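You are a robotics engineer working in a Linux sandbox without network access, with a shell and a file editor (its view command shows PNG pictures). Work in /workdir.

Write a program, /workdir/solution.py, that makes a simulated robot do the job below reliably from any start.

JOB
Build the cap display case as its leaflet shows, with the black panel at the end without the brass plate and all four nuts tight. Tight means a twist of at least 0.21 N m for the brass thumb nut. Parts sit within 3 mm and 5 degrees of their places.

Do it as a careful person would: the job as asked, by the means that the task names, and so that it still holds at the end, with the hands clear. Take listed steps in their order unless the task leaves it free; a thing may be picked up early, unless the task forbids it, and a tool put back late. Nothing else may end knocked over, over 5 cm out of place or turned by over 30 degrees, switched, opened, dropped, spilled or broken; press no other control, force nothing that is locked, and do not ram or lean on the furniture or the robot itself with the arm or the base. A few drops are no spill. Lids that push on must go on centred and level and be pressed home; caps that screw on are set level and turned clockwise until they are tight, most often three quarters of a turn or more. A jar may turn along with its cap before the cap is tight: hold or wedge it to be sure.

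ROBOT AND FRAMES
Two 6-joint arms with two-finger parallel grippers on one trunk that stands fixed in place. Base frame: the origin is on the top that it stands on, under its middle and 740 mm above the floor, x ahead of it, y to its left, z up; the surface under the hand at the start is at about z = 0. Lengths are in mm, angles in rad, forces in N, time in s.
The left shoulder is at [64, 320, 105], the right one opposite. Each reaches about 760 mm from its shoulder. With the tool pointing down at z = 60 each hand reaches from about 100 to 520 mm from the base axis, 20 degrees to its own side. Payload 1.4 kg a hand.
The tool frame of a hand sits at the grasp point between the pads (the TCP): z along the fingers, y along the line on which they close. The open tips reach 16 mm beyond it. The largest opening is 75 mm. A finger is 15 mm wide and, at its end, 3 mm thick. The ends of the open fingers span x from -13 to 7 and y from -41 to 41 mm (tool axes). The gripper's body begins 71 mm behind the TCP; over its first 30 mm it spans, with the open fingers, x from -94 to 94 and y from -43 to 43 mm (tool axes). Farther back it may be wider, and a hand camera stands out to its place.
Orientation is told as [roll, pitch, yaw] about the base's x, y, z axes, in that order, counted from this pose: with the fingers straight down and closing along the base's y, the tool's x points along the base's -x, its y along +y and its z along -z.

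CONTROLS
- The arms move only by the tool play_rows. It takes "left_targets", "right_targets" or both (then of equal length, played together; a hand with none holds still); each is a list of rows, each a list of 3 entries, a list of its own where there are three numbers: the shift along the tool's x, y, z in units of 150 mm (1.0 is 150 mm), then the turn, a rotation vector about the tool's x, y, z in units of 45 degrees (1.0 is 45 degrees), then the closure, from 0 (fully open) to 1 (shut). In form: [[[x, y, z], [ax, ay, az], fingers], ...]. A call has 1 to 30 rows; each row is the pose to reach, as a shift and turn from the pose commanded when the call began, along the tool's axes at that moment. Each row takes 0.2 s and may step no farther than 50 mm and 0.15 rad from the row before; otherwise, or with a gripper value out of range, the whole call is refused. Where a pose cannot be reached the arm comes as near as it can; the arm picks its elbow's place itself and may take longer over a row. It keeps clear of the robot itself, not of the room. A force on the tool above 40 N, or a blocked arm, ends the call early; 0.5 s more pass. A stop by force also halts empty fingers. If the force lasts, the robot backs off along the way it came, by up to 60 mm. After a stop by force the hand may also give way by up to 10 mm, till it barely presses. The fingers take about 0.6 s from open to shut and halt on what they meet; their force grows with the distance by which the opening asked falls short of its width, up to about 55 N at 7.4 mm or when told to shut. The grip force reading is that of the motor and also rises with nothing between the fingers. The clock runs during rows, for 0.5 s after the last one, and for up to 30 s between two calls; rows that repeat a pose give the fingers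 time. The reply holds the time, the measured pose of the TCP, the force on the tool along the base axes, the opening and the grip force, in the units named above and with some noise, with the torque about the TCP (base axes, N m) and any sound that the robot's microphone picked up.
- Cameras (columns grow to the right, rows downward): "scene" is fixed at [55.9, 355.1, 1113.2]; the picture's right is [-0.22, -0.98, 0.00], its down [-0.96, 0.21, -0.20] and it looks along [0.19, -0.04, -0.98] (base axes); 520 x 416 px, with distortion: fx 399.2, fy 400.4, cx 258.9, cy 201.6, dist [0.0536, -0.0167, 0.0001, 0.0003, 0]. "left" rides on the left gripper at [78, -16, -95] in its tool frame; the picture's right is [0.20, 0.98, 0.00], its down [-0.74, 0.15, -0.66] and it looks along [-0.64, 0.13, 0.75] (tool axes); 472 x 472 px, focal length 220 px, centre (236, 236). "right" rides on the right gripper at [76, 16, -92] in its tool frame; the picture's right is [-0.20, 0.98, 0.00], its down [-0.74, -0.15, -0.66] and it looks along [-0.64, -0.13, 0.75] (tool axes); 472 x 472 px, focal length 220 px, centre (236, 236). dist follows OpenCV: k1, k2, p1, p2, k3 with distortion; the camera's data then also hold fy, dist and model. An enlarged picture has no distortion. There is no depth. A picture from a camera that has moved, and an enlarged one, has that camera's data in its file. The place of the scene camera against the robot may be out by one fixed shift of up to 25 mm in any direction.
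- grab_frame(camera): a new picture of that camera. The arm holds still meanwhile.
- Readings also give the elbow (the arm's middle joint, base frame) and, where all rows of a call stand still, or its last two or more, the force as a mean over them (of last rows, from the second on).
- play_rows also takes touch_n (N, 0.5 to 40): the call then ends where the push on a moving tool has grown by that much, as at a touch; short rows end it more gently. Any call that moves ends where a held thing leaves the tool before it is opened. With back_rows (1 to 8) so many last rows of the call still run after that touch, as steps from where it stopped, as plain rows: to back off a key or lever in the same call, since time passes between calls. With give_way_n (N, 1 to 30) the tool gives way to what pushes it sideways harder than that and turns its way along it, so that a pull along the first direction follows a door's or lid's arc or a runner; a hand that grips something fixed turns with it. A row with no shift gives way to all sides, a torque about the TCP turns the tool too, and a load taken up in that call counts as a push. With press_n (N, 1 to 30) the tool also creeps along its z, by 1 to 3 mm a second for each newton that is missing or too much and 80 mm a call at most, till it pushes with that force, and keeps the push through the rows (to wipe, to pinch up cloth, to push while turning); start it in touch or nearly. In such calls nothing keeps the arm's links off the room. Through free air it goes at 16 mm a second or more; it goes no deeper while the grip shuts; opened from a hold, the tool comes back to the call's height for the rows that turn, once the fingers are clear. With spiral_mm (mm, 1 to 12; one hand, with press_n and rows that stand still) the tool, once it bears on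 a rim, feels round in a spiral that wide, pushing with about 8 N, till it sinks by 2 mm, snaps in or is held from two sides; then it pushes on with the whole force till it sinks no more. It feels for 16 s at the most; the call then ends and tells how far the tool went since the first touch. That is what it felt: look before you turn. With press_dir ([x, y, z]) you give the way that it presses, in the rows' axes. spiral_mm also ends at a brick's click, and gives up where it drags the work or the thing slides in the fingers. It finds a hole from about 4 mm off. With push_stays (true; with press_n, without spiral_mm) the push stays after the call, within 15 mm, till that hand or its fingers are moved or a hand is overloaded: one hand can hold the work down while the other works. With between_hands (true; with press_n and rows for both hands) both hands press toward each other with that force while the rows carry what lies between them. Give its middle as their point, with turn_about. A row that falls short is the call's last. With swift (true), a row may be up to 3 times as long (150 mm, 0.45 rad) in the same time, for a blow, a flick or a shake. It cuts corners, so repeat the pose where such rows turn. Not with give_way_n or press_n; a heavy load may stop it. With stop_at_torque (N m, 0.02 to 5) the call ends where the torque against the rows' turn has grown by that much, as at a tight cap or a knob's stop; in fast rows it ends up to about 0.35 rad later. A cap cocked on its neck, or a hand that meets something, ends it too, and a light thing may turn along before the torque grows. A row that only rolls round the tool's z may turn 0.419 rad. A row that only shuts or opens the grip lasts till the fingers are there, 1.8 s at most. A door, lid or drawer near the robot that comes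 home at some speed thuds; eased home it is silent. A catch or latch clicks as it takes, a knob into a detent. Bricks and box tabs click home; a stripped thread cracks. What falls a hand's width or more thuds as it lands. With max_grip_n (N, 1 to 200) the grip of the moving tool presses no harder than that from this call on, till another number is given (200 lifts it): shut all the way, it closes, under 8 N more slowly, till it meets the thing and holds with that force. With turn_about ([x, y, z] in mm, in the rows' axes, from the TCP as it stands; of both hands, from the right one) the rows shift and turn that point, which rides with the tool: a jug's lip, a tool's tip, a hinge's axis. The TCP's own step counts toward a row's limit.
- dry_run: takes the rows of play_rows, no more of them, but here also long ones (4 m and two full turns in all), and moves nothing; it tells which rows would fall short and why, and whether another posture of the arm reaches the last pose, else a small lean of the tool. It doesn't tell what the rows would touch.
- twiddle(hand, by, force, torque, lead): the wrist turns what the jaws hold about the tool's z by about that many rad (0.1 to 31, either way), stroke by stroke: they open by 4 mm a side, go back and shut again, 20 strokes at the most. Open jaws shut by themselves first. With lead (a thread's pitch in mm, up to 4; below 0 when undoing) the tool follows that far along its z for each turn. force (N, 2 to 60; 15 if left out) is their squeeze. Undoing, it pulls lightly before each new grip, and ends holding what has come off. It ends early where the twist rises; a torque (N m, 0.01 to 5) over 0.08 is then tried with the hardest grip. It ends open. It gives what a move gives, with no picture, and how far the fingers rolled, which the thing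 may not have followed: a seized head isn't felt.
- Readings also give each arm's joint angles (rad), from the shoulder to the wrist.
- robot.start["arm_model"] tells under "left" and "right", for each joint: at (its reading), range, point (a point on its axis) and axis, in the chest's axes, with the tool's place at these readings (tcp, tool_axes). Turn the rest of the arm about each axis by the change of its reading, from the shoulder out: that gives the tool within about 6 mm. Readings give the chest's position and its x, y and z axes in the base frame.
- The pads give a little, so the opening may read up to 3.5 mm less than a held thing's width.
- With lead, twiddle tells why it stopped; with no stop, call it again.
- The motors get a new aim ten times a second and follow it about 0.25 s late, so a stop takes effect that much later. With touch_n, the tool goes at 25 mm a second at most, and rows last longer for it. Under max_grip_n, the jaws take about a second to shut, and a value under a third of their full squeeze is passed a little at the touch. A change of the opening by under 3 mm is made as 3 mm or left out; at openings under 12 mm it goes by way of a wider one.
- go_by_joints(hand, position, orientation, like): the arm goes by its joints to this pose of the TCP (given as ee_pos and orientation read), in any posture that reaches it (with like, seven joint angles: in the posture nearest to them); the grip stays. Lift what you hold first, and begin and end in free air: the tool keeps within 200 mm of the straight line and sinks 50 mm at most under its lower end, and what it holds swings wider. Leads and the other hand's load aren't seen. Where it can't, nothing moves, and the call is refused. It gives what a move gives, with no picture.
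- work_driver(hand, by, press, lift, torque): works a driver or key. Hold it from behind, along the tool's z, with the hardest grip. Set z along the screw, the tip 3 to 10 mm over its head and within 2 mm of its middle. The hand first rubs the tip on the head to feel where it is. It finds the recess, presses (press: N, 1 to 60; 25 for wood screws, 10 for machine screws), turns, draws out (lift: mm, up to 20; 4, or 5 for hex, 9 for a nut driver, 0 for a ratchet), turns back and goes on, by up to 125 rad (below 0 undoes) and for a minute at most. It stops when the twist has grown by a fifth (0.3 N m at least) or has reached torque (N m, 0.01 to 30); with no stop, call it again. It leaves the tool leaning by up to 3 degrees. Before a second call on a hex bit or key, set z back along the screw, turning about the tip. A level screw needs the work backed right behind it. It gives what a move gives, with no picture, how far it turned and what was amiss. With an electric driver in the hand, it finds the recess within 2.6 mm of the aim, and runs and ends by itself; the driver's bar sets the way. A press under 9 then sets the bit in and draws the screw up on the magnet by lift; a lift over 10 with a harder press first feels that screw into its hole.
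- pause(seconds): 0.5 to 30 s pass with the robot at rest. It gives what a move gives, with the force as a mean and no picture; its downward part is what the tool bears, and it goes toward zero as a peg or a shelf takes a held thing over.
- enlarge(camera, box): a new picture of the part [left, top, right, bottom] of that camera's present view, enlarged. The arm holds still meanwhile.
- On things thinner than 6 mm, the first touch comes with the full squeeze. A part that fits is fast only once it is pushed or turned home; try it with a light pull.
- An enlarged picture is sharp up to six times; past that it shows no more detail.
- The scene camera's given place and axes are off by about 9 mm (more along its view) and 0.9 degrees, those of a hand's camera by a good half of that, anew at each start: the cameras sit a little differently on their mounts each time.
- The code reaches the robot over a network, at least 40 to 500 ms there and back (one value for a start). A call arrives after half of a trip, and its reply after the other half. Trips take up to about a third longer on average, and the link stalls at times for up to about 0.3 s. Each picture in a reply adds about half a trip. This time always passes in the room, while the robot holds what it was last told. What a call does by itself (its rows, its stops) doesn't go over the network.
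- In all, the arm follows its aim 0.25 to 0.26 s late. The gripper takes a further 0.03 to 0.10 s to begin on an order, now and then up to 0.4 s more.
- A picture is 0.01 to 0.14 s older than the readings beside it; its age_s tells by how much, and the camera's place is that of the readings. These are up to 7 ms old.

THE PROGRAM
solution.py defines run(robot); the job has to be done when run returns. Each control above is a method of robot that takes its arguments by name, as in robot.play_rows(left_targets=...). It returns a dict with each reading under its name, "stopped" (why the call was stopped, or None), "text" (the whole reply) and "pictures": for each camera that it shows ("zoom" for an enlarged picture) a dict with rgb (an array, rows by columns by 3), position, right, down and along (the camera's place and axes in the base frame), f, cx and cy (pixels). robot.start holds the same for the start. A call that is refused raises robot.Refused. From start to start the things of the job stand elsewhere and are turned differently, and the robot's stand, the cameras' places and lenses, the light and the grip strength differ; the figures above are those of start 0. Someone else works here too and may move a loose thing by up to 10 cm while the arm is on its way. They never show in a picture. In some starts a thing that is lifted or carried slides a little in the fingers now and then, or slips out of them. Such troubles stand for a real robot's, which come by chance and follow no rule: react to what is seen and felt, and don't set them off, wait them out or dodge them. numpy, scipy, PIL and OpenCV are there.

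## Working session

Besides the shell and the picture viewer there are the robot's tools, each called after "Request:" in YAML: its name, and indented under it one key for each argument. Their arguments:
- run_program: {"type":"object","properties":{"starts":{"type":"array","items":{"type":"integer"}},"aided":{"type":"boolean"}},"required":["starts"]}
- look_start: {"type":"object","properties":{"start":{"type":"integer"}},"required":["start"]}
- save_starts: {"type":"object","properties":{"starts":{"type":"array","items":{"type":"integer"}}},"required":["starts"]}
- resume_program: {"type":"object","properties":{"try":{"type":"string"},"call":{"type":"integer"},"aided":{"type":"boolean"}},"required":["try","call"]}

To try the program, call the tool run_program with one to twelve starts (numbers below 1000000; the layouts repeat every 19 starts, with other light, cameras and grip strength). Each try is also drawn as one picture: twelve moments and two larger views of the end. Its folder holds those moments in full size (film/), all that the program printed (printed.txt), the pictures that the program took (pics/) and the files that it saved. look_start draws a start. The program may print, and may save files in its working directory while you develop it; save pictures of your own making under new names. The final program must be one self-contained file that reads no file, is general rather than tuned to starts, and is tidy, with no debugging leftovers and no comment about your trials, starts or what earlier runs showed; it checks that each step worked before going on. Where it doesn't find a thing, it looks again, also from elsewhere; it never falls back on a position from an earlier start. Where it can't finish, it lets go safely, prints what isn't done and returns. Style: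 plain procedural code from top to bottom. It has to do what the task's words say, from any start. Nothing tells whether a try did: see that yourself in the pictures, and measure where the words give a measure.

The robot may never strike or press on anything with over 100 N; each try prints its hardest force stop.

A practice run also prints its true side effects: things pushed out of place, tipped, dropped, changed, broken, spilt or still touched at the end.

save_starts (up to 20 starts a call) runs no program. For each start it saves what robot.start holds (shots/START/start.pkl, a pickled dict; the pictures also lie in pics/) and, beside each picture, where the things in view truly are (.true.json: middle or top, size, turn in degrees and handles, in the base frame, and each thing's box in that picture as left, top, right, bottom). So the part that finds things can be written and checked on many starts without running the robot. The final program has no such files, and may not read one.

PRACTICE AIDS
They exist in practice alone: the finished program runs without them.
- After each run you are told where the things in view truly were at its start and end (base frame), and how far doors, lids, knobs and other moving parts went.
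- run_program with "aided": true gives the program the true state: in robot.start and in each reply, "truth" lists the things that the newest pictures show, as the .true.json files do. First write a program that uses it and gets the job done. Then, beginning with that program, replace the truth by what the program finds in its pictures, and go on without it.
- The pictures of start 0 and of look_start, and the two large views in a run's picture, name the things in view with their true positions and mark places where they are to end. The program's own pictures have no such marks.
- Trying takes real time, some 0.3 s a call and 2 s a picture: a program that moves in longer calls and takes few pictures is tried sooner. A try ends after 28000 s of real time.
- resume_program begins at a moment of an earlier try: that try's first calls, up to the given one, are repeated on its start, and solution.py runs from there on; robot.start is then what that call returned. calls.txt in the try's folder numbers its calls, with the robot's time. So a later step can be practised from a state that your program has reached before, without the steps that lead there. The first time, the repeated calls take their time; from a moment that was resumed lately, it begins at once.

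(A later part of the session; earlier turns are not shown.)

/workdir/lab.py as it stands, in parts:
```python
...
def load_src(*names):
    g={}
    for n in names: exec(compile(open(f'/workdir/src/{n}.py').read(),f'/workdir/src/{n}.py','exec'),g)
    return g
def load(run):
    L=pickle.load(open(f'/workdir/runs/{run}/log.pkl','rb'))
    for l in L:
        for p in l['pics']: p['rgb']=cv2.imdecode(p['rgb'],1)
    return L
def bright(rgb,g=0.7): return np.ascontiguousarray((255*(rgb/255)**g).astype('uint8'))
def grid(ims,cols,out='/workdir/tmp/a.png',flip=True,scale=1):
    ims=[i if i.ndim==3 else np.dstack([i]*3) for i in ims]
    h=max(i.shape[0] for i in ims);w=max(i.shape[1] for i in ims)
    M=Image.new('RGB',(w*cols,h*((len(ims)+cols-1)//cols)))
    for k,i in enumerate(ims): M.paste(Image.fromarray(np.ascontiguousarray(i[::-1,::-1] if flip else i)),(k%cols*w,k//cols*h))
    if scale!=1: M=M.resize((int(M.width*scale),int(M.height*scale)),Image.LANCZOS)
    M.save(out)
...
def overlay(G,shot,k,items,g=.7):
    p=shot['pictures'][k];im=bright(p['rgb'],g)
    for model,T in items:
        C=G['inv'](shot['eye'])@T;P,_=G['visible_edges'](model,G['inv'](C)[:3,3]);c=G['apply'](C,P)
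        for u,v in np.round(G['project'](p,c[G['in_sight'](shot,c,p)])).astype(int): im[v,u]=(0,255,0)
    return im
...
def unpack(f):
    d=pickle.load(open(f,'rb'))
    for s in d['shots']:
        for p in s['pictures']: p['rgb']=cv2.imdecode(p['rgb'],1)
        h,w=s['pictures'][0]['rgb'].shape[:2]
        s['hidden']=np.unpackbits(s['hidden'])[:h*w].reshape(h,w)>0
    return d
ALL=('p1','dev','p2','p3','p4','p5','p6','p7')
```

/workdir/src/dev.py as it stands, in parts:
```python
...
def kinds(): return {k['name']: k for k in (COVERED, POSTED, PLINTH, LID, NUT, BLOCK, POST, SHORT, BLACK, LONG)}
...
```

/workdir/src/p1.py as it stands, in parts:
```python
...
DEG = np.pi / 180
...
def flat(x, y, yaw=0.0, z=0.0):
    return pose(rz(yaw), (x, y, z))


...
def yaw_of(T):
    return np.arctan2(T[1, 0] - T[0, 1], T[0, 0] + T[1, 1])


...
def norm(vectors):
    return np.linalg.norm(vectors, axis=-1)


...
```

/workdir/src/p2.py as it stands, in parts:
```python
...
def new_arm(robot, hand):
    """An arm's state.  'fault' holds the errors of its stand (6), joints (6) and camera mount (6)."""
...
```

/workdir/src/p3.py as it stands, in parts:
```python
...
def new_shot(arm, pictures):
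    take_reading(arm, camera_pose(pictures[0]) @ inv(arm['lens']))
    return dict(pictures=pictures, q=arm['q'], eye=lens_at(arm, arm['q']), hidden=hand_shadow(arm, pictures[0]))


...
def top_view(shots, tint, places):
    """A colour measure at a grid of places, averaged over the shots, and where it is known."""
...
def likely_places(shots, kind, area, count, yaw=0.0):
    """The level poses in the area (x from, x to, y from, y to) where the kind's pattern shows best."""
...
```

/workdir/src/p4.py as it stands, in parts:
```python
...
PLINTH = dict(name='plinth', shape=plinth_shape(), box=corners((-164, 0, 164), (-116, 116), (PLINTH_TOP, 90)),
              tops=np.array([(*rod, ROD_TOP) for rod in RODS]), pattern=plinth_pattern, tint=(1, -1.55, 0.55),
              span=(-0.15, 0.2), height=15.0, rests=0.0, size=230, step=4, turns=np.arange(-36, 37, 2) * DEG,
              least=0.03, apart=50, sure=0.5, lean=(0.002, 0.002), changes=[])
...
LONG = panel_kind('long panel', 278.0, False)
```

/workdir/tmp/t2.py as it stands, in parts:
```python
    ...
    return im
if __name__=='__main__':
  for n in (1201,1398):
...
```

View /workdir/tmp/a.png

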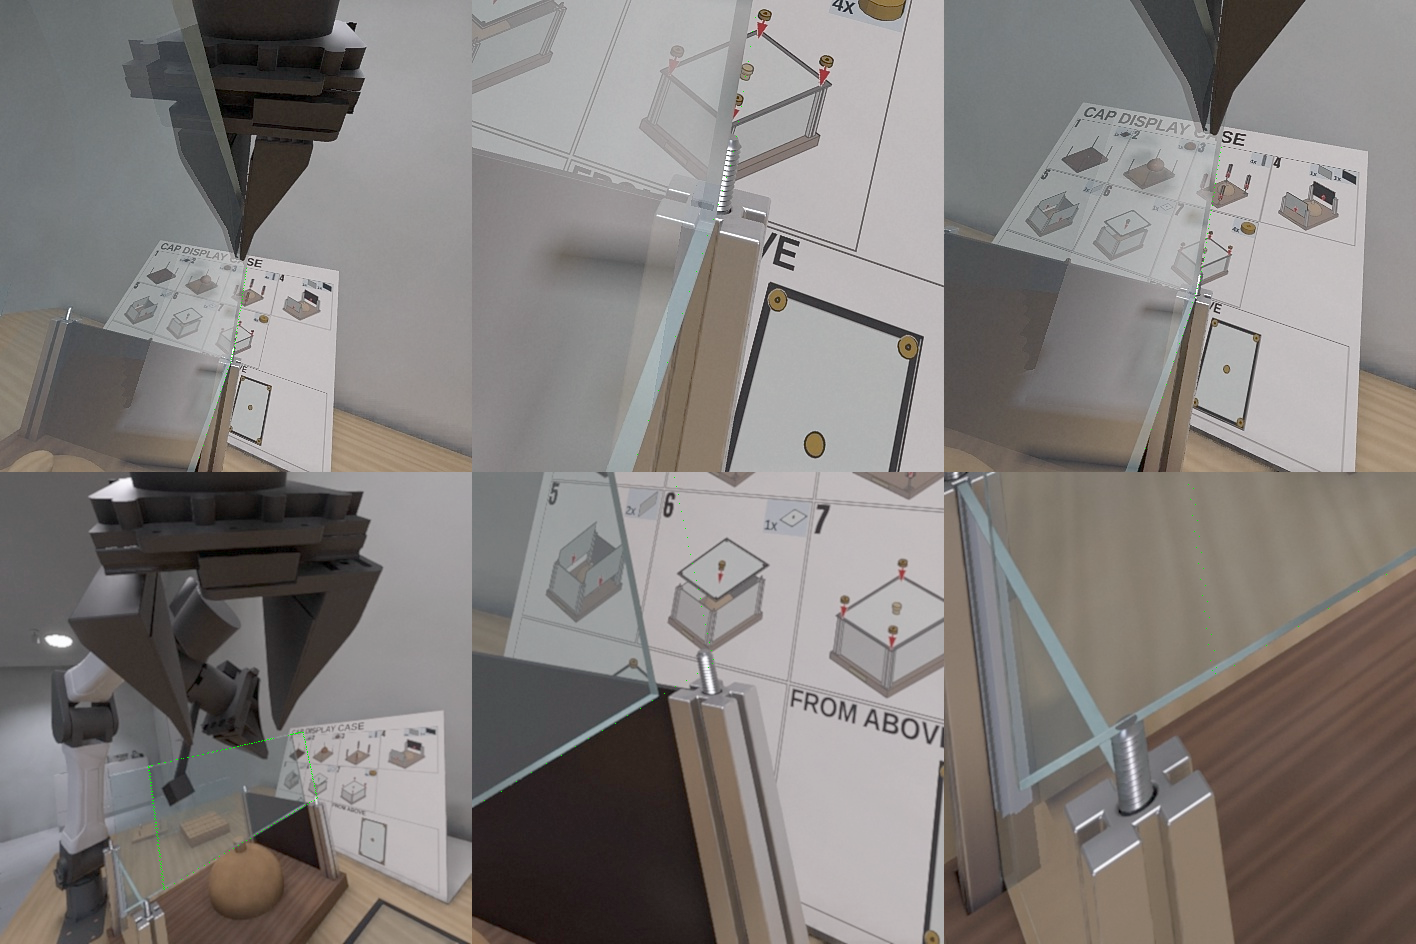

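```bash
cd /workdir; for s in 1 3 5 6 7 8 9 10 11 12; do echo "== $s"; awk '/STEP 1 /{p=1} /STEP 2 /{p=0} p' runs/027_start$s/out.txt | grep "locate\|bright" | tr '\n' ' ' | sed 's/\[[0-9]*\] bright/b/g; s/\[\([0-9]*\)\] locate/\n\1/g' | awk '/panel/{print} !/panel/{a=a" "$2":"$(0+index($0,"zzz")); }' | sed 's/  */ /g' | cut -c1-170; done 2>&1 | grep -v "^$"; echo; for k in post cap lid nut; do echo $k; for s in 1 3 5 6 7 8 9 10 11 12; do awk '/STEP 1 /{p=1} /STEP 2 /{p=0} p' runs/027_start$s/out.txt | grep "locate $k" | sed 's/.*agree //; s/ err//; s/  */ /g; s/\.//2g' | tr '\n' ' '; echo -n "| "; done; echo; done
```

```text
== 1
259 long panel [357.1 473. 127.7] d [ 2.6 -0.1 -0.4] [-0.1 2. 0.7] yaw -5.4 lean [-0.3 -2.6] agree 0.82 err[ 1. -1.] b 1.76 
272 long panel [353.6 435.4 126.3] d [ 2.8 0. -0.5] [-0.6 1.9 -0.7] yaw -5.5 lean [-0.2 -2.7] agree 0.77 err[ 1. -0.] b 1.73 
290 short panel [346.7 362.1 127.9] d [ 0.6 -0.1 0. ] [0.6 0.6 0.9] yaw -5.4 lean [-0.1 -0.6] agree 0.83 err[2. 0.] b 1.73 
307 black panel [350. 397.5 127.3] d [ 2.5 -0. 0.1] [0.8 1.5 0.3] yaw -5.3 lean [-0.3 -2.5] agree 0.71 err[ 1. -0.] b 0.34 
== 3
255 long panel [348.9 449.4 127.4] d [ 2.5 -0. -0.2] [ 0.9 -0.7 0.4] yaw 2.8 lean [ 0.1 -2.5] agree 0.85 err[ 0. -0.] b 1.66 
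268 long panel [450.6 395.9 127. ] d [-1.8 0. 0.6] [ 1.7 -2. -0. ] yaw 12.6 lean [-0.4 1.7] agree 0.26 err[-102. 58.] b 1.01 
281 long panel [460.3 394.3 127. ] d [-1.6 0. 1. ] [-14.4 -1.8 0. ] yaw 13.0 lean [-0.3 1.6] agree 0.20 err[-111. 59.] b 0.96 
293 long panel [347.5 487.1 127.1] d [ 2.5 -0. -0.4] [-2.1 -1.8 0.1] yaw 2.6 lean [ 0.1 -2.5] agree 0.81 err[-0. 0.] b 1.60 
311 short panel [353.3 373.7 127. ] d [ 2.4 -0. -0.2] [-2.7 -0.1 0. ] yaw 2.6 lean [ 0.1 -2.4] agree 0.76 err[ 0. -0.] b 1.76 
329 black panel [351.3 411.3 126.9] d [ 2.4 -0. -0.2] [-0.2 -1.6 -0.1] yaw 2.6 lean [ 0.1 -2.4] agree 0.69 err[0. 0.] b 0.29 
== 5
434 long panel [343. 481.7 128.3] d [ 2.9 -0.1 0.2] [-2.1 -1.2 1.3] yaw 3.2 lean [ 0.1 -2.9] agree 0.78 err[ 2. -1.] b 1.60 
446 long panel [346. 443.7 127.4] d [ 2.5 -0.1 0.1] [-0.5 -0.3 0.4] yaw 3.1 lean [ 0.1 -2.5] agree 0.85 err[ 1. -0.] b 1.71 
463 short panel [349.1 380.8 127.2] d [-4.1 -0.1 -0.3] [-2.5 -1.3 0.2] yaw 2.9 lean [-0.3 4.1] agree 0.84 err[1. 0.] b 1.40 
481 black panel [348.8 405.7 127.4] d [ 2.7 -0.1 -0.2] [-4.2 -1.8 0.4] yaw 3.0 lean [ 0.1 -2.7] agree 0.85 err[-0. 0.] b 0.38 
== 6
256 long panel [321.2 477.2 127. ] d [ 2.4 -0.1 0.2] [-1.3 -0. -0. ] yaw -10.8 lean [-0.5 -2.3] agree 0.72 err[ 2. -1.] b 1.61 
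269 long panel [314. 439.4 127.1] d [2.4 0. 0.2] [-2.5 -0.5 0.1] yaw -10.8 lean [-0.4 -2.4] agree 0.85 err[ 2. -0.] b 1.76 
288 short panel [299.2 364.6 128.4] d [ 4.2 -0.2 -0.1] [-3.5 -0.3 1.4] yaw -10.8 lean [-1. -4.1] agree 0.75 err[ 2. -2.] b 1.81 
306 black panel [306.6 402.2 127.8] d [ 2.3 -0.1 -0.1] [ 1.1 -0.9 0.8] yaw -10.8 lean [-0.5 -2.2] agree 0.75 err[ 2. -1.] b 0.38 
== 7
257 long panel [276.9 479.7 126. ] d [2.5 0.1 0.3] [ 2.8 2.3 -1. ] yaw 9.3 lean [ 0.5 -2.4] agree 0.78 err[ 0. -3.] b 1.77 
270 long panel [282.6 441.4 126.9] d [ 0.4 -0. 0.3] [ 2.4 1.6 -0.1] yaw 9.3 lean [ 0.1 -0.4] agree 0.74 err[1. 1.] b 1.64 
288 short panel [294.8 365.3 127.2] d [4.2 0.1 0.1] [5.1 0.8 0.2] yaw 9.4 lean [ 0.8 -4.1] agree 0.59 err[ 1. -2.] b 1.17 
306 black panel [288.9 403.3 129.2] d [ 3.7 -0. -0.1] [-17.6 0.5 2.2] yaw 9.2 lean [ 0.6 -3.7] agree 0.68 err[ 0. -2.] b 0.36 
== 8
254 long panel [256.6 531.6 126.5] d [ 3.9 -0.1 0. ] [-1.5 2.1 -0.5] yaw -2.0 lean [-0.2 -3.8] agree 0.82 err[ 2. -1.] b 1.80 
266 long panel [255.4 493.9 126.8] d [ 2.3 -0. -0. ] [ 1.8 2. -0.2] yaw -2.0 lean [-0.1 -2.3] agree 0.65 err[2. 0.] b 1.91 
283 short panel [252.5 417.1 127.4] d [ 2.1 -0.1 0.1] [ 1. -0. 0.4] yaw -1.9 lean [-0.1 -2.1] agree 0.80 err[2. 1.] b 1.39 
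300 black panel [253.8 455.6 127.8] d [2.7 0.1 0.1] [0.6 2.4 0.8] yaw -1.9 lean [-0. -2.7] agree 0.73 err[2. 0.] b 0.41 
== 9
355 long panel [298.7 482.4 127.9] d [ 2.4 -0.2 -0.4] [1.7 0.9 0.9] yaw -0.4 lean [-0.2 -2.4] agree 0.74 err[3. 0.] b 1.97 
367 long panel [300.6 445.5 126.6] d [ 2.5 -0. -0.1] [ 3.6 1.5 -0.4] yaw -0.1 lean [-0.1 -2.5] agree 0.76 err[ 1. -1.] b 1.85 
385 short panel [298.6 368. 128. ] d [ 3.1 -0.1 0.4] [1.9 0.2 1. ] yaw -0.0 lean [-0.1 -3.1] agree 0.77 err[ 2. -0.] b 1.92 
403 black panel [300. 407.3 126.3] d [ 2.4 0.1 -0.5] [ 3.3 1.8 -0.7] yaw 0.0 lean [ 0.1 -2.4] agree 0.84 err[ 1. -1.] b 0.32 
== 10
259 long panel [382.8 489.2 127.8] d [-3.7 0. -0.4] [-2.7 0.2 0.8] yaw 0.6 lean [-0. 3.7] agree 0.66 err[-15. 7.] b 1.62 
272 long panel [366. 387.3 127.2] d [-8.2 -0.1 -0.5] [ 3. -1.2 0.2] yaw 0.5 lean [-0.2 8.2] agree 0.46 err[ 2. 75.] b 1.73 
284 long panel [389.4 450.9 126.5] d [ 9.1 -0.2 -0.5] [-2.1 -0.5 -0.5] yaw 0.5 lean [-0. -9.] agree 0.65 err[-21. -6.] b 1.41 
301 short panel [365.5 387.3 128.1] d [-2.4 -0.1 0. ] [-1.9 -0.9 1.1] yaw 0.7 lean [-0.1 2.4] agree 0.71 err[ 4. -1.] b 1.82 
319 black panel [367. 412.9 125.8] d [ 2.6 0. -0. ] [-4.8 0.7 -1.2] yaw 0.6 lean [ 0.1 -2.6] agree 0.83 err[1. 0.] b 0.31 
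== 11
319 long panel [297.3 385.6 127.6] d [ 2.3 -0. -0.2] [6.3 0. 0.6] yaw 0.8 lean [ 0. -2.3] agree 0.84 err[3. 1.] b 1.65 
331 long panel [297. 424. 127.2] d [ 2.3 0.1 -0.1] [-1.5 -0.5 0.2] yaw 0.9 lean [ 0.1 -2.3] agree 0.88 err[2. 1.] b 1.60 
349 short panel [297.9 322.6 127.1] d [-4.3 0. 0.1] [-1.9 0.5 0.1] yaw 0.9 lean [-0. 4.3] agree 0.89 err[3. 1.] b 1.97 
382 black panel [297.8 347.8 127.1] d [ 2.7 0. -0.2] [-0.6 0.2 0.1] yaw 0.6 lean [ 0. -2.7] agree 0.87 err[2. 1.] b 0.36 
== 12
256 long panel [264.8 448.7 127. ] d [ 4.2 -0.1 -0.1] [-2.2 0.2 -0. ] yaw -0.1 lean [-0.1 -4.2] agree 0.76 err[ 0. -3.] b 1.66 
268 long panel [265. 486.3 127. ] d [ 2.5 -0. -0.2] [-0.5 0.3 -0. ] yaw -0.2 lean [-0. -2.5] agree 0.91 err[ 1. -1.] b 1.94 
285 short panel [264.6 373. 126.7] d [ 2.3 -0. 0.1] [ 0.3 1.3 -0.3] yaw 0.0 lean [-0. -2.3] agree 0.83 err[ 1. -2.] b 1.46 
303 black panel [264.7 410.7 127.3] d [ 2.1 -0.1 -1.1] [-10. 0.1 0.3] yaw -0.1 lean [-0.1 -2.1] agree 0.79 err[ 0. -1.] b 0.32 

post
0.83[ 1 -0] 0.87[ 1 -0] 0.88[ 1 -1] 0.70[0 1] | 0.79[-2 -0] 0.92[-1 -1] 0.75[-0 -0] 0.88[-2 -0] | 0.82[-1 -1] 0.69[ 1 -1] 0.87[-1 -0] 0.85[ 1 -1] | 0.93[1 1] 0.64[4 1] 0.63[3 0] 0.76[3 0] | 0.96[-1 -1] 0.86[ 1 -0] 0.73[ 0 -0] 0.86[ 2 -2] | 0.88[3 1] 0.95[2 2] 0.79[3 2] 0.80[4 1] | 0.80[ 1 -1] 0.83[4 0] 0.83[4 0] 0.59[ 3 -1] | 0.88[3 2] 0.80[3 2] 0.62[3 0] 0.91[3 1] | 0.87[2 2] 0.97[3 2] 0.89[2 2] 0.88[3 2] | 0.88[-0 -1] 0.91[ 1 -1] 0.91[ 0 -1] 0.83[ 1 -0] | 
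cap
0.72[ 0 -2] | 0.69[-1 -0] | 0.58[ 0 -1] | 0.76[ 1 -2] | 0.71[-1 0] | 0.71[ 3 -1] | 0.59[ 1 -2] | 0.72[-0 -3] | 0.34[ 14 -12] 0.33[-13 12] 0.28[ 40 -43] 0.28[-16 -35] 0.26[24 28] 0.71[3 1] | 0.74[-0 -1] | 
lid
0.66[ 0 -0] | 0.55[ 0 -1] 0.26[-33 1] 0.47[26 -0] 0.35[-60 1] 0.40[64 2] 0.67[1 0] | 0.91[ 1 -0] | 0.79[-2 -1] | 0.69[ 2 -1] | 0.82[-2 1] | 0.85[-1 -2] | 0.92[-2 -2] | 0.78[-2 0] | 0.71[2 0] | 
nut
0.78[1 1] 0.58[1 1] 0.75[-0 -1] 0.21[153 106] 0.70[1 2] | 0.69[2 1] 0.66[2 0] 0.74[2 2] 0.77[2 4] | 0.93[ 1 -0] 0.91[1 0] 0.76[1 0] 0.95[-0 0] | 0.95[-2 -0] 0.93[-3 -0] 0.75[-3 -1] 0.96[-2 -2] | 0.77[ 1 -0] 0.68[0 0] 0.69[0 0] 0.67[-1 1] | 0.86[-3 0] 0.82[-4 1] 0.90[-3 0] 0.89[-3 -1] | 0.87[-2 -1] 0.86[-3 1] 0.79[-3 -1] 0.74[-1 -2] | 0.78[-4 -1] 0.72[-5 -0] 0.68[-4 1] 0.84[-3 2] | 0.96[-3 1] 0.75[-3 1] 0.11[ 73 -65] 0.30[ -8 -345] 0.75[-4 2] 0.88[-3 1] | 0.86[ 2 -1] 0.76[ 1 -1] 0.95[ 2 -1] 0.58[ 1 -2] | 
```

```bash
cd /workdir; ls runs/027_start10/*over_long* ; python3 - <<'E'
import sys; sys.path.insert(0,'/workdir')
from lab import *
G=load_src(*ALL); globals().update(G); K=kinds()
f=sorted(glob.glob('runs/027_start10/k*over_long*'))[0]
d=unpack(f)
ims=[]
c=likely_places(d['shots'],LONG,(180, 500, 300, 680),6)
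for T in c: print(T[:2,3],yaw_of(T)/DEG)
xs,ys=np.arange(150,560,1.),np.arange(300,600,1.)
view,known=top_view(d['shots'],LONG['tint'],np.dstack(np.broadcast_arrays(xs[:,None],ys,127.)))
v=np.clip((view-np.median(view))*120+128,0,255).astype('uint8')
rgb=np.dstack([np.exp(top_view(d['shots'],t,np.dstack(np.broadcast_arrays(xs[:,None],ys,127.)))[0])-4 for t in np.eye(3)]).clip(0,255).astype('uint8')
ims=[v,rgb]
d=unpack('runs/027_start10/k0284_locate_long.pkl')
for s in d['shots']:
    ims.append(overlay(G,s,0,[(K['long panel']['shape'],d['T'])]))
grid(ims,3)
E
```

```text
runs/027_start10/k0245_over_long.pkl
runs/027_start10/k0990_hover_long.pkl
runs/027_start10/k1186_over_long.pkl
runs/027_start10/k1385_hover_long.pkl
runs/027_start10/k1621_over_long.pkl
runs/027_start10/k1936_over_long.pkl
[384. 489.] 1.0
[363.  388.5] 1.0
[391.5 451.5] 1.0
[358.5 489. ] 1.0
[280.5 489. ] -17.000000000000004
[316.5 486. ] -16.0
```

View /workdir/tmp/a.png

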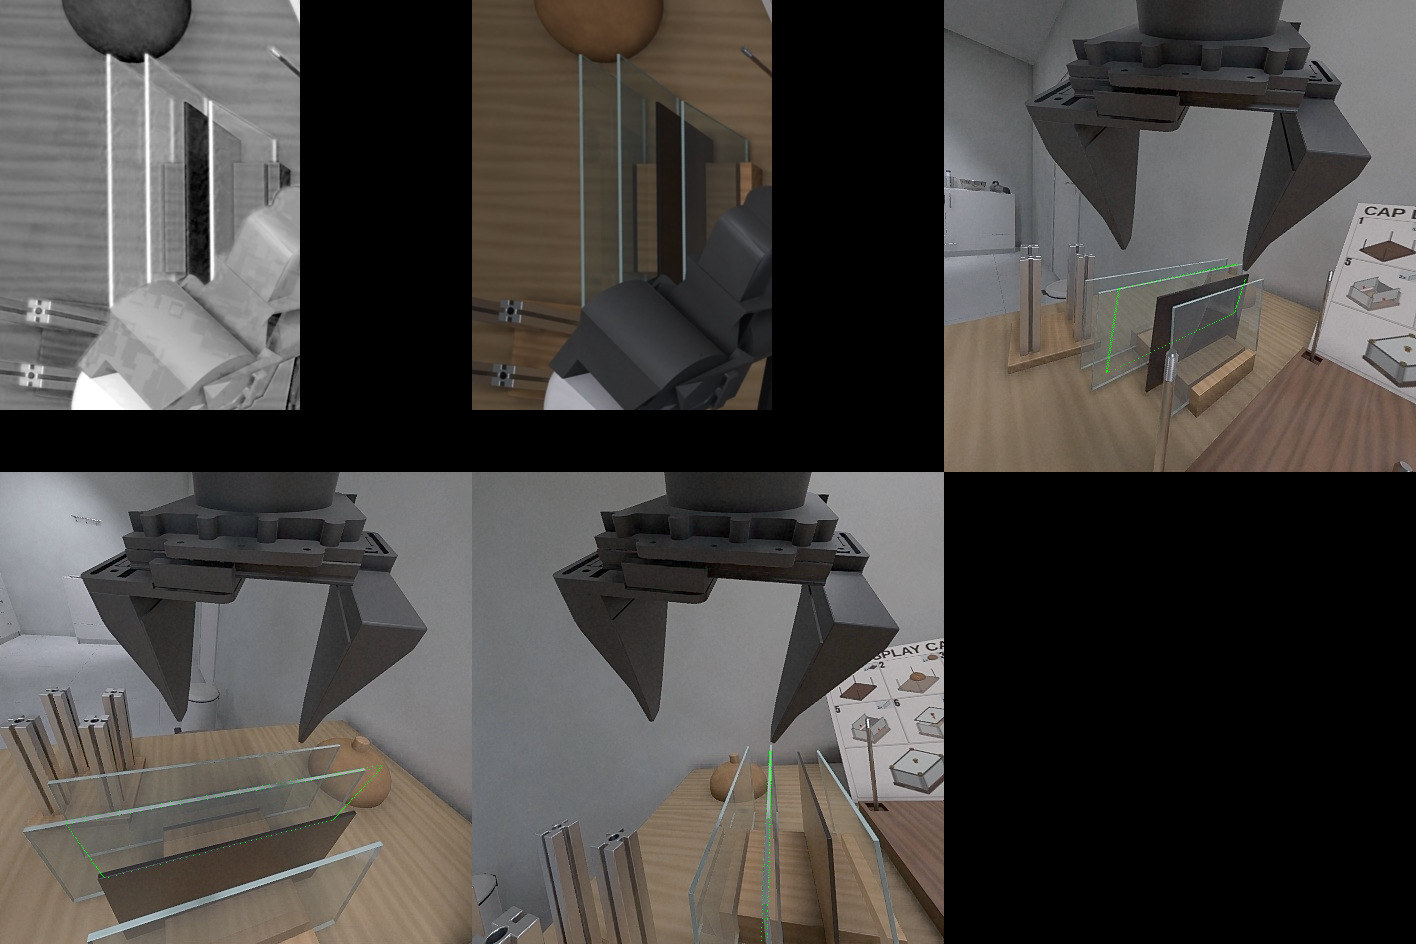

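```bash
cd /workdir; python3 - <<'E'
import sys; sys.path.insert(0,'/workdir')
from lab import *
G=load_src(*ALL); globals().update(G); K=kinds()
for s in (1,3,5,6,7,8,9,10,11,12):
    d=unpack(sorted(glob.glob(f'runs/027_start{s}/k*over_long*'))[0]); print(s,d['shots'][0]['eye'][:3,3],end='; ')
ims=[]
fs=sorted(glob.glob('runs/027_start8/k*over_post*')); print(fs)
d=unpack(fs[1])
xs,ys=np.arange(0,470,1.),np.arange(350,820,1.)
ims.append(bright(np.dstack([np.exp(top_view(d['shots'],t,np.dstack(np.broadcast_arrays(xs[:,None],ys,60.)))[0])-4 for t in np.eye(3)]).clip(0,255)))
d=unpack('runs/027_start8/k0825_locate_post.pkl')
for s in d['shots']: ims.append(bright(s['pictures'][0]['rgb']))
grid(ims,2)
E
```

```text
1 [ -62.71   89.58 1490.24]; 3 [-119.6   398.29 1477.05]; 5 [   5.55  317.22 1097.72]; 6 [   0.28  271.01 1119.06]; 7 [  70.19  291.07 1091.34]; 8 [  12.72   94.95 1194.11]; 9 [   3.98  162.55 1095.34]; 10 [ 110.99 -115.2  1071.44]; 11 [-115.19  737.39  840.76]; 12 [ -13.33  324.56 1068.57]; ['runs/027_start8/k0182_over_post.pkl', 'runs/027_start8/k0730_hover_post.pkl', 'runs/027_start8/k0784_hover_post.pkl', 'runs/027_start8/k0841_over_post.pkl', 'runs/027_start8/k1091_over_post.pkl', 'runs/027_start8/k1332_over_post.pkl']
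```

View /workdir/tmp/a.png

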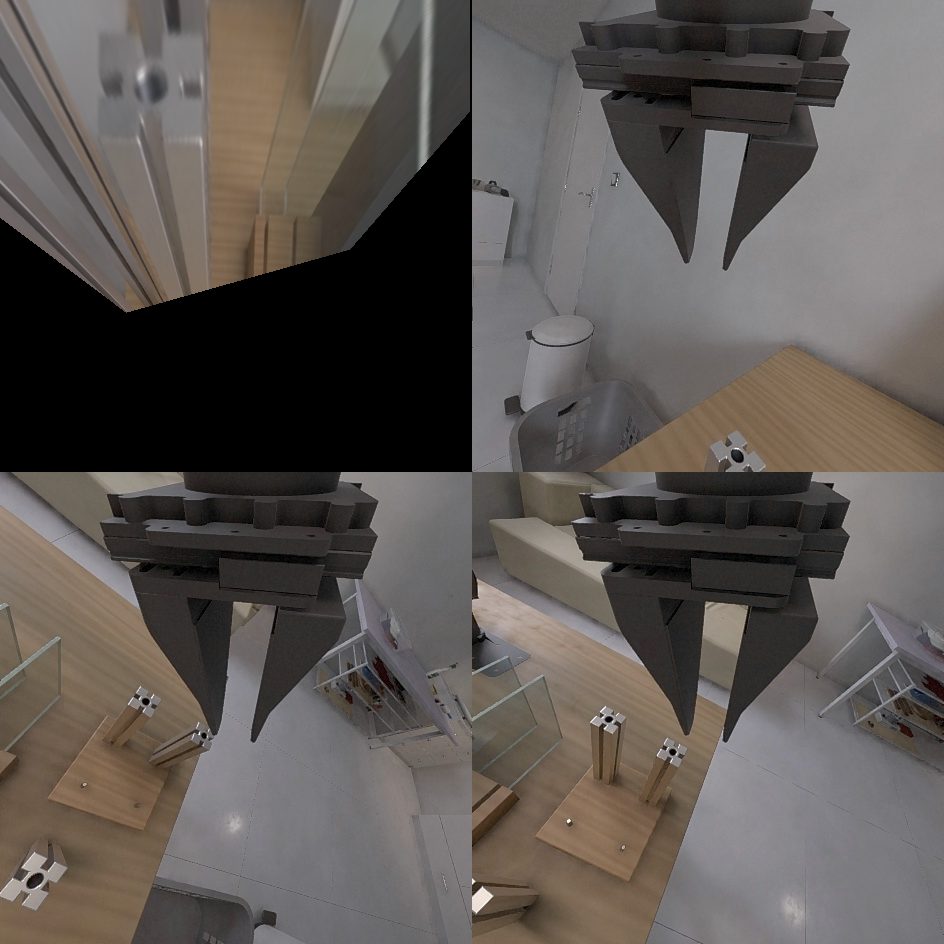

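```bash
cd /workdir; awk '/STEP 2 /{p=1} /STEP 3 /{p=0} p' runs/027_start1/out.txt | grep -v "locate\|lower" | cut -c1-200 | head -50;  awk '/STEP 8 /{p=1} /STEP 9 /{p=0} p' runs/027_start1/out.txt | cut -c1-160 | grep -v STIR | head -42
```

```text
[379] STEP 2 gathering the nuts
[379] grasp nut 0.30 tilt 0
[385] hover nut [ 179.1 -249.5    1. ] d [-0.  0.  0.] [ 0.3  0.  -0. ] yaw 1.8 lean [0. 0.] agree 0.91 err[0. 1.]
[388] gripped 26.8 [ 0.2  -0.04  0.31 -0.72 -0.6   0.5 ]
[389] lifted [-0.38 -0.51 -1.47] [ 0.8  0.2 -0.2] 26.8
[400] grasp nut 0.30 tilt 0
[407] hover nut [ 446.  -314.5    1.1] d [-0.  0. -0.] [ 0.5  0.3 -0. ] yaw 3.5 lean [-0.  0.] agree 0.91 err[1. 1.]
[410] gripped 25.1 [ 0.03 -0.08  0.09  0.78 -0.36  0.91]
[411] lifted [-2.11 -1.03 -4.69] [ 0.  -0.4 -1.4] 25.1
[422] grasp nut 0.29 tilt 10
[429] hover nut [ 499.1 -312.9   -1.4] d [ 0. -0. -0.] [ 1.3 -0.9  0.1] yaw 0.0 lean [-0. -0.] agree 0.78 err[-1. -0.]
[434] gripped 26.2 [-0.02  0.26 -0.16  0.77 -0.61  1.38]
[435] lifted [-1.12  0.32 -7.07] [-1.1  0.4 -0.8] 26.2
[446] grasp nut 0.24 tilt 0
[449] NOTE right hand out of reach, approached as far as the arm can row 30 (row 30: joint 2, 4 at its end (1 is at the shoulder); short by 8.0 mm and 0.017 rad)
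[451] NOTE right hand out of reach, approached as far as the arm can row 4 (row 4: the arm would meet the robot's body; short by 4.0 mm and 0.0 rad)
[454] hover nut [ 129.9 -199.6   -0.6] d [-0.  0. -0.] [4.  2.6 0.1] yaw -0.0 lean [-0.  0.] agree 0.87 err[-3. -1.]
[455] NOTE right hand out of reach, approached as far as the arm can row 3 (row 3: the arm would meet the robot's body; short by 4.0 mm and 0.0 rad)
[457] NOTE right hand out of reach, approached as far as the arm can row 6 (row 6: the arm would meet the robot's body; short by 4.0 mm and 0.0 rad)
[473] gripped 0.0 [  -7.07    1.6    -2.53  -16.85 -211.1   -82.91]
[473] WIDTH 0.0
[473] TROUBLE the nut is not in the fingers
[476] NOTE right hand out of reach, approached as far as the arm can row 2 (row 2: joint 4 at its end (1 is at the shoulder); short by 6.0 mm and 0.0 rad)
[530] grasp nut 0.24 tilt 0
[532] NOTE right hand out of reach, approached as far as the arm can row 19 (row 19: joint 2 at its end (1 is at the shoulder); short by 6.0 mm and 0.087 rad)
[534] NOTE right hand out of reach, approached as far as the arm can row 12 (row 12: joint 4, 6 at its end (1 is at the shoulder); short by 3.0 mm and 0.0 rad)
[536] hover nut [ 126.4 -202.2   -0.6] d [0. 0. 0.] [0. 0. 0.] yaw -0.1 lean [-0.  0.] agree 0.00 err[1. 2.]
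[536] TROUBLE the nut is no longer in its place
[537] NOTE right hand out of reach, approached as far as the arm can row 16 (row 16: joint 2, 4, 6 at its end (1 is at the shoulder); short by 4.0 mm and 0.035 rad)
[539] NOTE right hand out of reach, approached as far as the arm can row 3 (row 3: joint 4, 6 at its end (1 is at the shoulder); short by 4.0 mm and 0.07 rad)
[543] NOTE right hand out of reach, approached as far as the arm can row 3 (row 3: joint 4, 6 at its end (1 is at the shoulder); short by 6.0 mm and 0.105 rad)
[548] NOTE right hand out of reach, approached as far as the arm can row 17 (row 17: joint 2, 4 at its end (1 is at the shoulder); short by 5.0 mm and 0.035 rad)
[553] NOTE right hand out of reach, approached as far as the arm can row 15 (row 15: joint 2, 4 at its end (1 is at the shoulder); short by 3.0 mm and 0.035 rad)
[559] NOTE right hand out of reach, approached as far as the arm can row 3 (row 3: joint 4 at its end (1 is at the shoulder); short by 3.0 mm and 0.07 rad)
[562] NOTE right hand out of reach, approached as far as the arm can row 3 (row 3: joint 4 at its end (1 is at the shoulder); short by 6.0 mm and 0.087 rad)
[565] NOTE right hand out of reach, approached as far as the arm can row 3 (row 3: joint 4 at its end (1 is at the shoulder); short by 7.0 mm and 0.105 rad)
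[570] NOTE right hand out of reach, approached as far as the arm can row 14 (row 14: joint 2, 4 at its end (1 is at the shoulder); short by 7.0 mm and 0.052 rad)
[575] NOTE right hand out of reach, approached as far as the arm can row 19 (row 19: joint 2, 4 at its end (1 is at the shoulder); short by 4.0 mm and 0.052 rad)
[578] NOTE right hand out of reach, approached as far as the arm can row 3 (row 3: joint 4 at its end (1 is at the shoulder); short by 3.0 mm and 0.035 rad)
[619] HAND SEARCH lid 8
[685] grasp nut 0.25 tilt 0
[687] NOTE right hand out of reach, approached as far as the arm can row 16 (row 16: joint 2, 4 at its end (1 is at the shoulder); short by 5.0 mm and 0.0 rad)
[689] NOTE right hand out of reach, approached as far as the arm can row 5 (row 5: joint 4 at its end (1 is at the shoulder); short by 6.0 mm and 0.0 rad)
[692] hover nut [ 128.9 -199.1    0.5] d [ 0. -0. -0.] [2.1 2.  0.1] yaw -0.1 lean [-0.  0.] agree 0.93 err[-2. -1.]
[693] NOTE right hand out of reach, approached as far as the arm can row 5 (row 5: joint 4 at its end (1 is at the shoulder); short by 4.0 mm and 0.0 rad)
[695] NOTE right hand out of reach, approached as far as the arm can row 11 (row 11: joint 4 at its end (1 is at the shoulder); short by 5.0 mm and 0.0 rad)
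[711] gripped 0.0 [  -7.55   -0.96    0.48   93.07 -204.68  -76.87]
[711] WIDTH 0.0
[711] TROUBLE the nut is not in the fingers
[714] NOTE right hand out of reach, approached as far as the arm can row 2 (row 2: joint 4 at its end (1 is at the shoulder); short by 7.0 mm and 0.0 rad)
[1110] STEP 8 a post
[1110] grasp post 0.12 tilt 36
[1117] hover post [232.4 633.5 140.3] d [-0.   0.2 -0.4] [-1.9  2.   0.1] yaw -21.2 lean [-0.2 -0.1] agree 0.66 err[ 1. -2.]
[1120] gripped 21.7 [ 0.16 -0.14 -0.06 -0.41 -0.2  -0.65]
[1121] lifted [-0.37  0.01 -2.28] [-0.2 -0.7 -2.5] 21.7
[1128] case_left plinth [302.   94.3   0. ] d [-0. -0.  0.] [-0.3  0.6  0. ] yaw 12.7 lean [-0.  0.] agree 0.88 err[-0.  0.]
[1128] held post [426.5 222.1 294.4] d [-1.4  0.1  4.6] [-0.4  3.6 -0.7] yaw -72.9 lean [1.  0.2] agree 0.87 err[-3. -2.]
[1130] lower 145.0 [[0.2, -0.4, 145.0]] [ 0.9 -1.1 -0.3] 21.7
[1131] lower 141.7 [[1.5, -0.7, 141.7]] [-1.1 -0.1  6.2] 21.7
[1133] lower 141.4 [[0.7, -0.6, 141.4]] [-0.6  0.9  3.3] 21.7
[1134] PECK (-0.3, 0, 0)
[1149] lower 145.7 [[-0.4, 1.0, 145.7]] [ 0.  -0.1 -1.3] 21.7
[1150] lower 141.7 [[1.2, 0.5, 141.7]] [-0.2  0.2  3.8] 21.7
[1152] lower 141.7 [[-0.8, 0.8, 141.7]] [-0.5 -0.5  3.1] 21.7
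[1153] PECK (-1.8, 0, 0)
[1161] lower 144.9 [[-0.2, 0.4, 144.9]] [-1.   0.3 -0.9] 21.7
[1162] lower 142.0 [[1.2, -0.9, 142.0]] [-0.4 -0.6  3.8] 21.7
[1164] lower 141.3 [[0.2, 0.4, 141.3]] [-0.4 -0.9  2.6] 21.7
[1165] PECK (1.2, 0, 0)
[1174] lower 143.3 [[-0.2, -0.1, 143.3]] [ 0.5 -0.6  0.4] 21.7
[1175] lower 141.6 [[0.0, 0.2, 141.6]] [-0.6 -0.3  4.8] 21.7
[1177] lower 141.3 [[-0.1, 0.3, 141.3]] [-1.4  0.1  2.4] 21.7
[1178] PECK (-0.6, 1.2, 0)
[1181] lower 143.9 [[-0.3, -0.1, 143.9]] [-0.5  0.8 -0.9] 21.7
[1182] lower 141.8 [[0.4, -0.7, 141.8]] [0.3 0.4 4.2] 21.7
[1184] lower 141.4 [[-0.4, -1.9, 141.4]] [-0.6  1.2  4. ] 21.7
[1185] PECK (-0.6, -1.2, 0)
[1185] AGAIN it does not go on
[1190] case_left plinth [302.1  94.6   0. ] d [-0. -0.  0.] [-0.2  0.8  0. ] yaw 12.7 lean [-0.  0.] agree 0.81 err[-0. -1.]
[1190] held post [424.6 222.3 293.5] d [-0.8 -0.3  0.8] [-0.3  1.2 -1. ] yaw -76.5 lean [0.8 0.6] agree 0.92 err[-4. -2.]
[1196] lower 144.8 [[-0.3, -0.5, 144.8]] [ 0.4  0.6 -0.5] 21.7
[1197] lower 141.6 [[1.6, -0.8, 141.6]] [ 0.2 -1.1  3.2] 21.7
[1199] lower 140.9 [[0.2, -1.0, 140.9]] [-0.1  0.5  3.1] 21.7
[1200] PECK (-0.3, 0, 0)
[1203] lower 145.2 [[0.5, -0.1, 145.2]] [-1.3 -0.1 -3. ] 21.7
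[1204] lower 141.4 [[1.0, -0.3, 141.4]] [-0.3  0.4  4.2] 21.7
[1206] lower 140.9 [[0.5, -0.5, 140.9]] [0.2 0.1 4.6] 21.7
[1207] PECK (-1.8, 0, 0)
[1212] lower 145.0 [[0.4, 0.3, 145.0]] [ 0.5  0.  -0.5] 21.7
[1213] lower 141.2 [[-1.0, 0.8, 141.2]] [0.6 0.3 4.8] 21.7
[1215] lower 140.9 [[-0.6, 1.4, 140.9]] [-0.4 -0.2  1.4] 21.7
[1216] PECK (1.2, 0, 0)
```

```bash
cd /workdir; ls runs/027_start2/pics | tail -5; ls runs/027_start2/pics | wc -l; python3 -c "
import json,glob
f=sorted(glob.glob('runs/027_start2/pics/*.json'))
print(open(f[-1]).read()[:600])"; tail -12 runs/027_start2/printed.txt | cut -c1-200; cat runs/027_start2/out.txt | cut -c1-200
```

```text
200_right.png
201_zoom.json
201_zoom.png
202_zoom.json
202_zoom.png
256
{"position": [283.6, -357.0, 234.7], "right": [-0.903, 0.4094, -0.1299], "down": [-0.114, 0.0633, 0.9914], "along": [0.4141, 0.9102, -0.0106], "f": 996.1, "cx": 31.8, "cy": 517.4, "age_s": 0.037}
    case = calibrate(arm, shots, guess)
  File "solution.py", line 883, in calibrate
    sightings = [sighting(shot, plinth_seen(values, shot), reach) for shot in shots]
                 ~~~~~~~~^^^^^^^^^^^^^^^^^^^^^^^^^^^^^^^^^^^^^^^^
  File "solution.py", line 867, in sighting
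    return inv(T), np.linalg.inv(np.linalg.cholesky(np.linalg.inv(information + 1e-6 * np.eye(6)) + wobble)), agree
                                 ~~~~~~~~~~~~~~~~~~^^^^^^^^^^^^^^^^^^^^^^^^^^^^^^^^^^^^^^^^^^^^^^^^^^^^^^^^
    r = gufunc(a, signature=signature)
    raise LinAlgError("Matrix is not positive definite")
numpy.linalg.LinAlgError: Matrix is not positive definite
[0] STEP 0 finding the plinth
[87] cal left [0.86 0.54] [336. 232.] -2.0 [331.95 220.24  -2.2 ] [-0.   -0.01  0.    0.    0.   -1.85]
[93] plate 0.3314856597084538 1.0
[96] scene plinth [336.3 230.6 -10.8] d [-0.3 -0.2  0. ] [  4.   10.5 -10.8] yaw -2.2 lean [-0.2  0.3] agree 0.88 err[ -4. -11.]
```

```bash
cd /workdir; ls shots | tr '\n' ' '; cat > tmp/cal.py <<'E'
import sys,json; sys.path.insert(0,'/workdir')
from lab import *
G=load_src(*ALL); globals().update(G)
class R: pass
def arm_of(start,hand):
    r=R(); r.start=pickle.load(open(f'/workdir/shots/{start}/start.pkl','rb')); return new_arm(r,hand)
def pics(run):
    out=[]
    for f in sorted(glob.glob(f'/workdir/runs/{run}/pics/*.json')):
        if '.true' in f: continue
        p=json.load(open(f)); p['rgb']=np.array(Image.open(f[:-5]+'.png').convert('RGB')); p['file']=f.split('/')[-1]; out.append(p)
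    return out
def cal_shots(run,start,hand,n=20,skip=0):
    arm=arm_of(start,hand); groups=[]; cur=None
    for p in pics(run):
        if p['file'].startswith('000'): continue
        if hand in p['file']: cur=[p]; groups.append(cur)
        elif 'zoom' in p['file'] and cur is not None and norm(np.subtract(p['position'],cur[0]['position']))<2: cur.append(p)
        if len(groups)>n+skip: break
    return arm,[new_shot(arm,g) for g in groups[skip:n+skip]]
if __name__=='__main__':
    arm,shots=cal_shots('027_start2',2,'right')
    guess=flat(332,220,-2*DEG)
    ims=[overlay(G,s,0,[(PLINTH['shape'],guess)]) for s in shots]
    grid(ims,5,scale=0.7)
E
python3 tmp/cal.py
```

```text
0 1 10 11 12 14 16 17 18 2 3 4 5 6 7 8 9 
```

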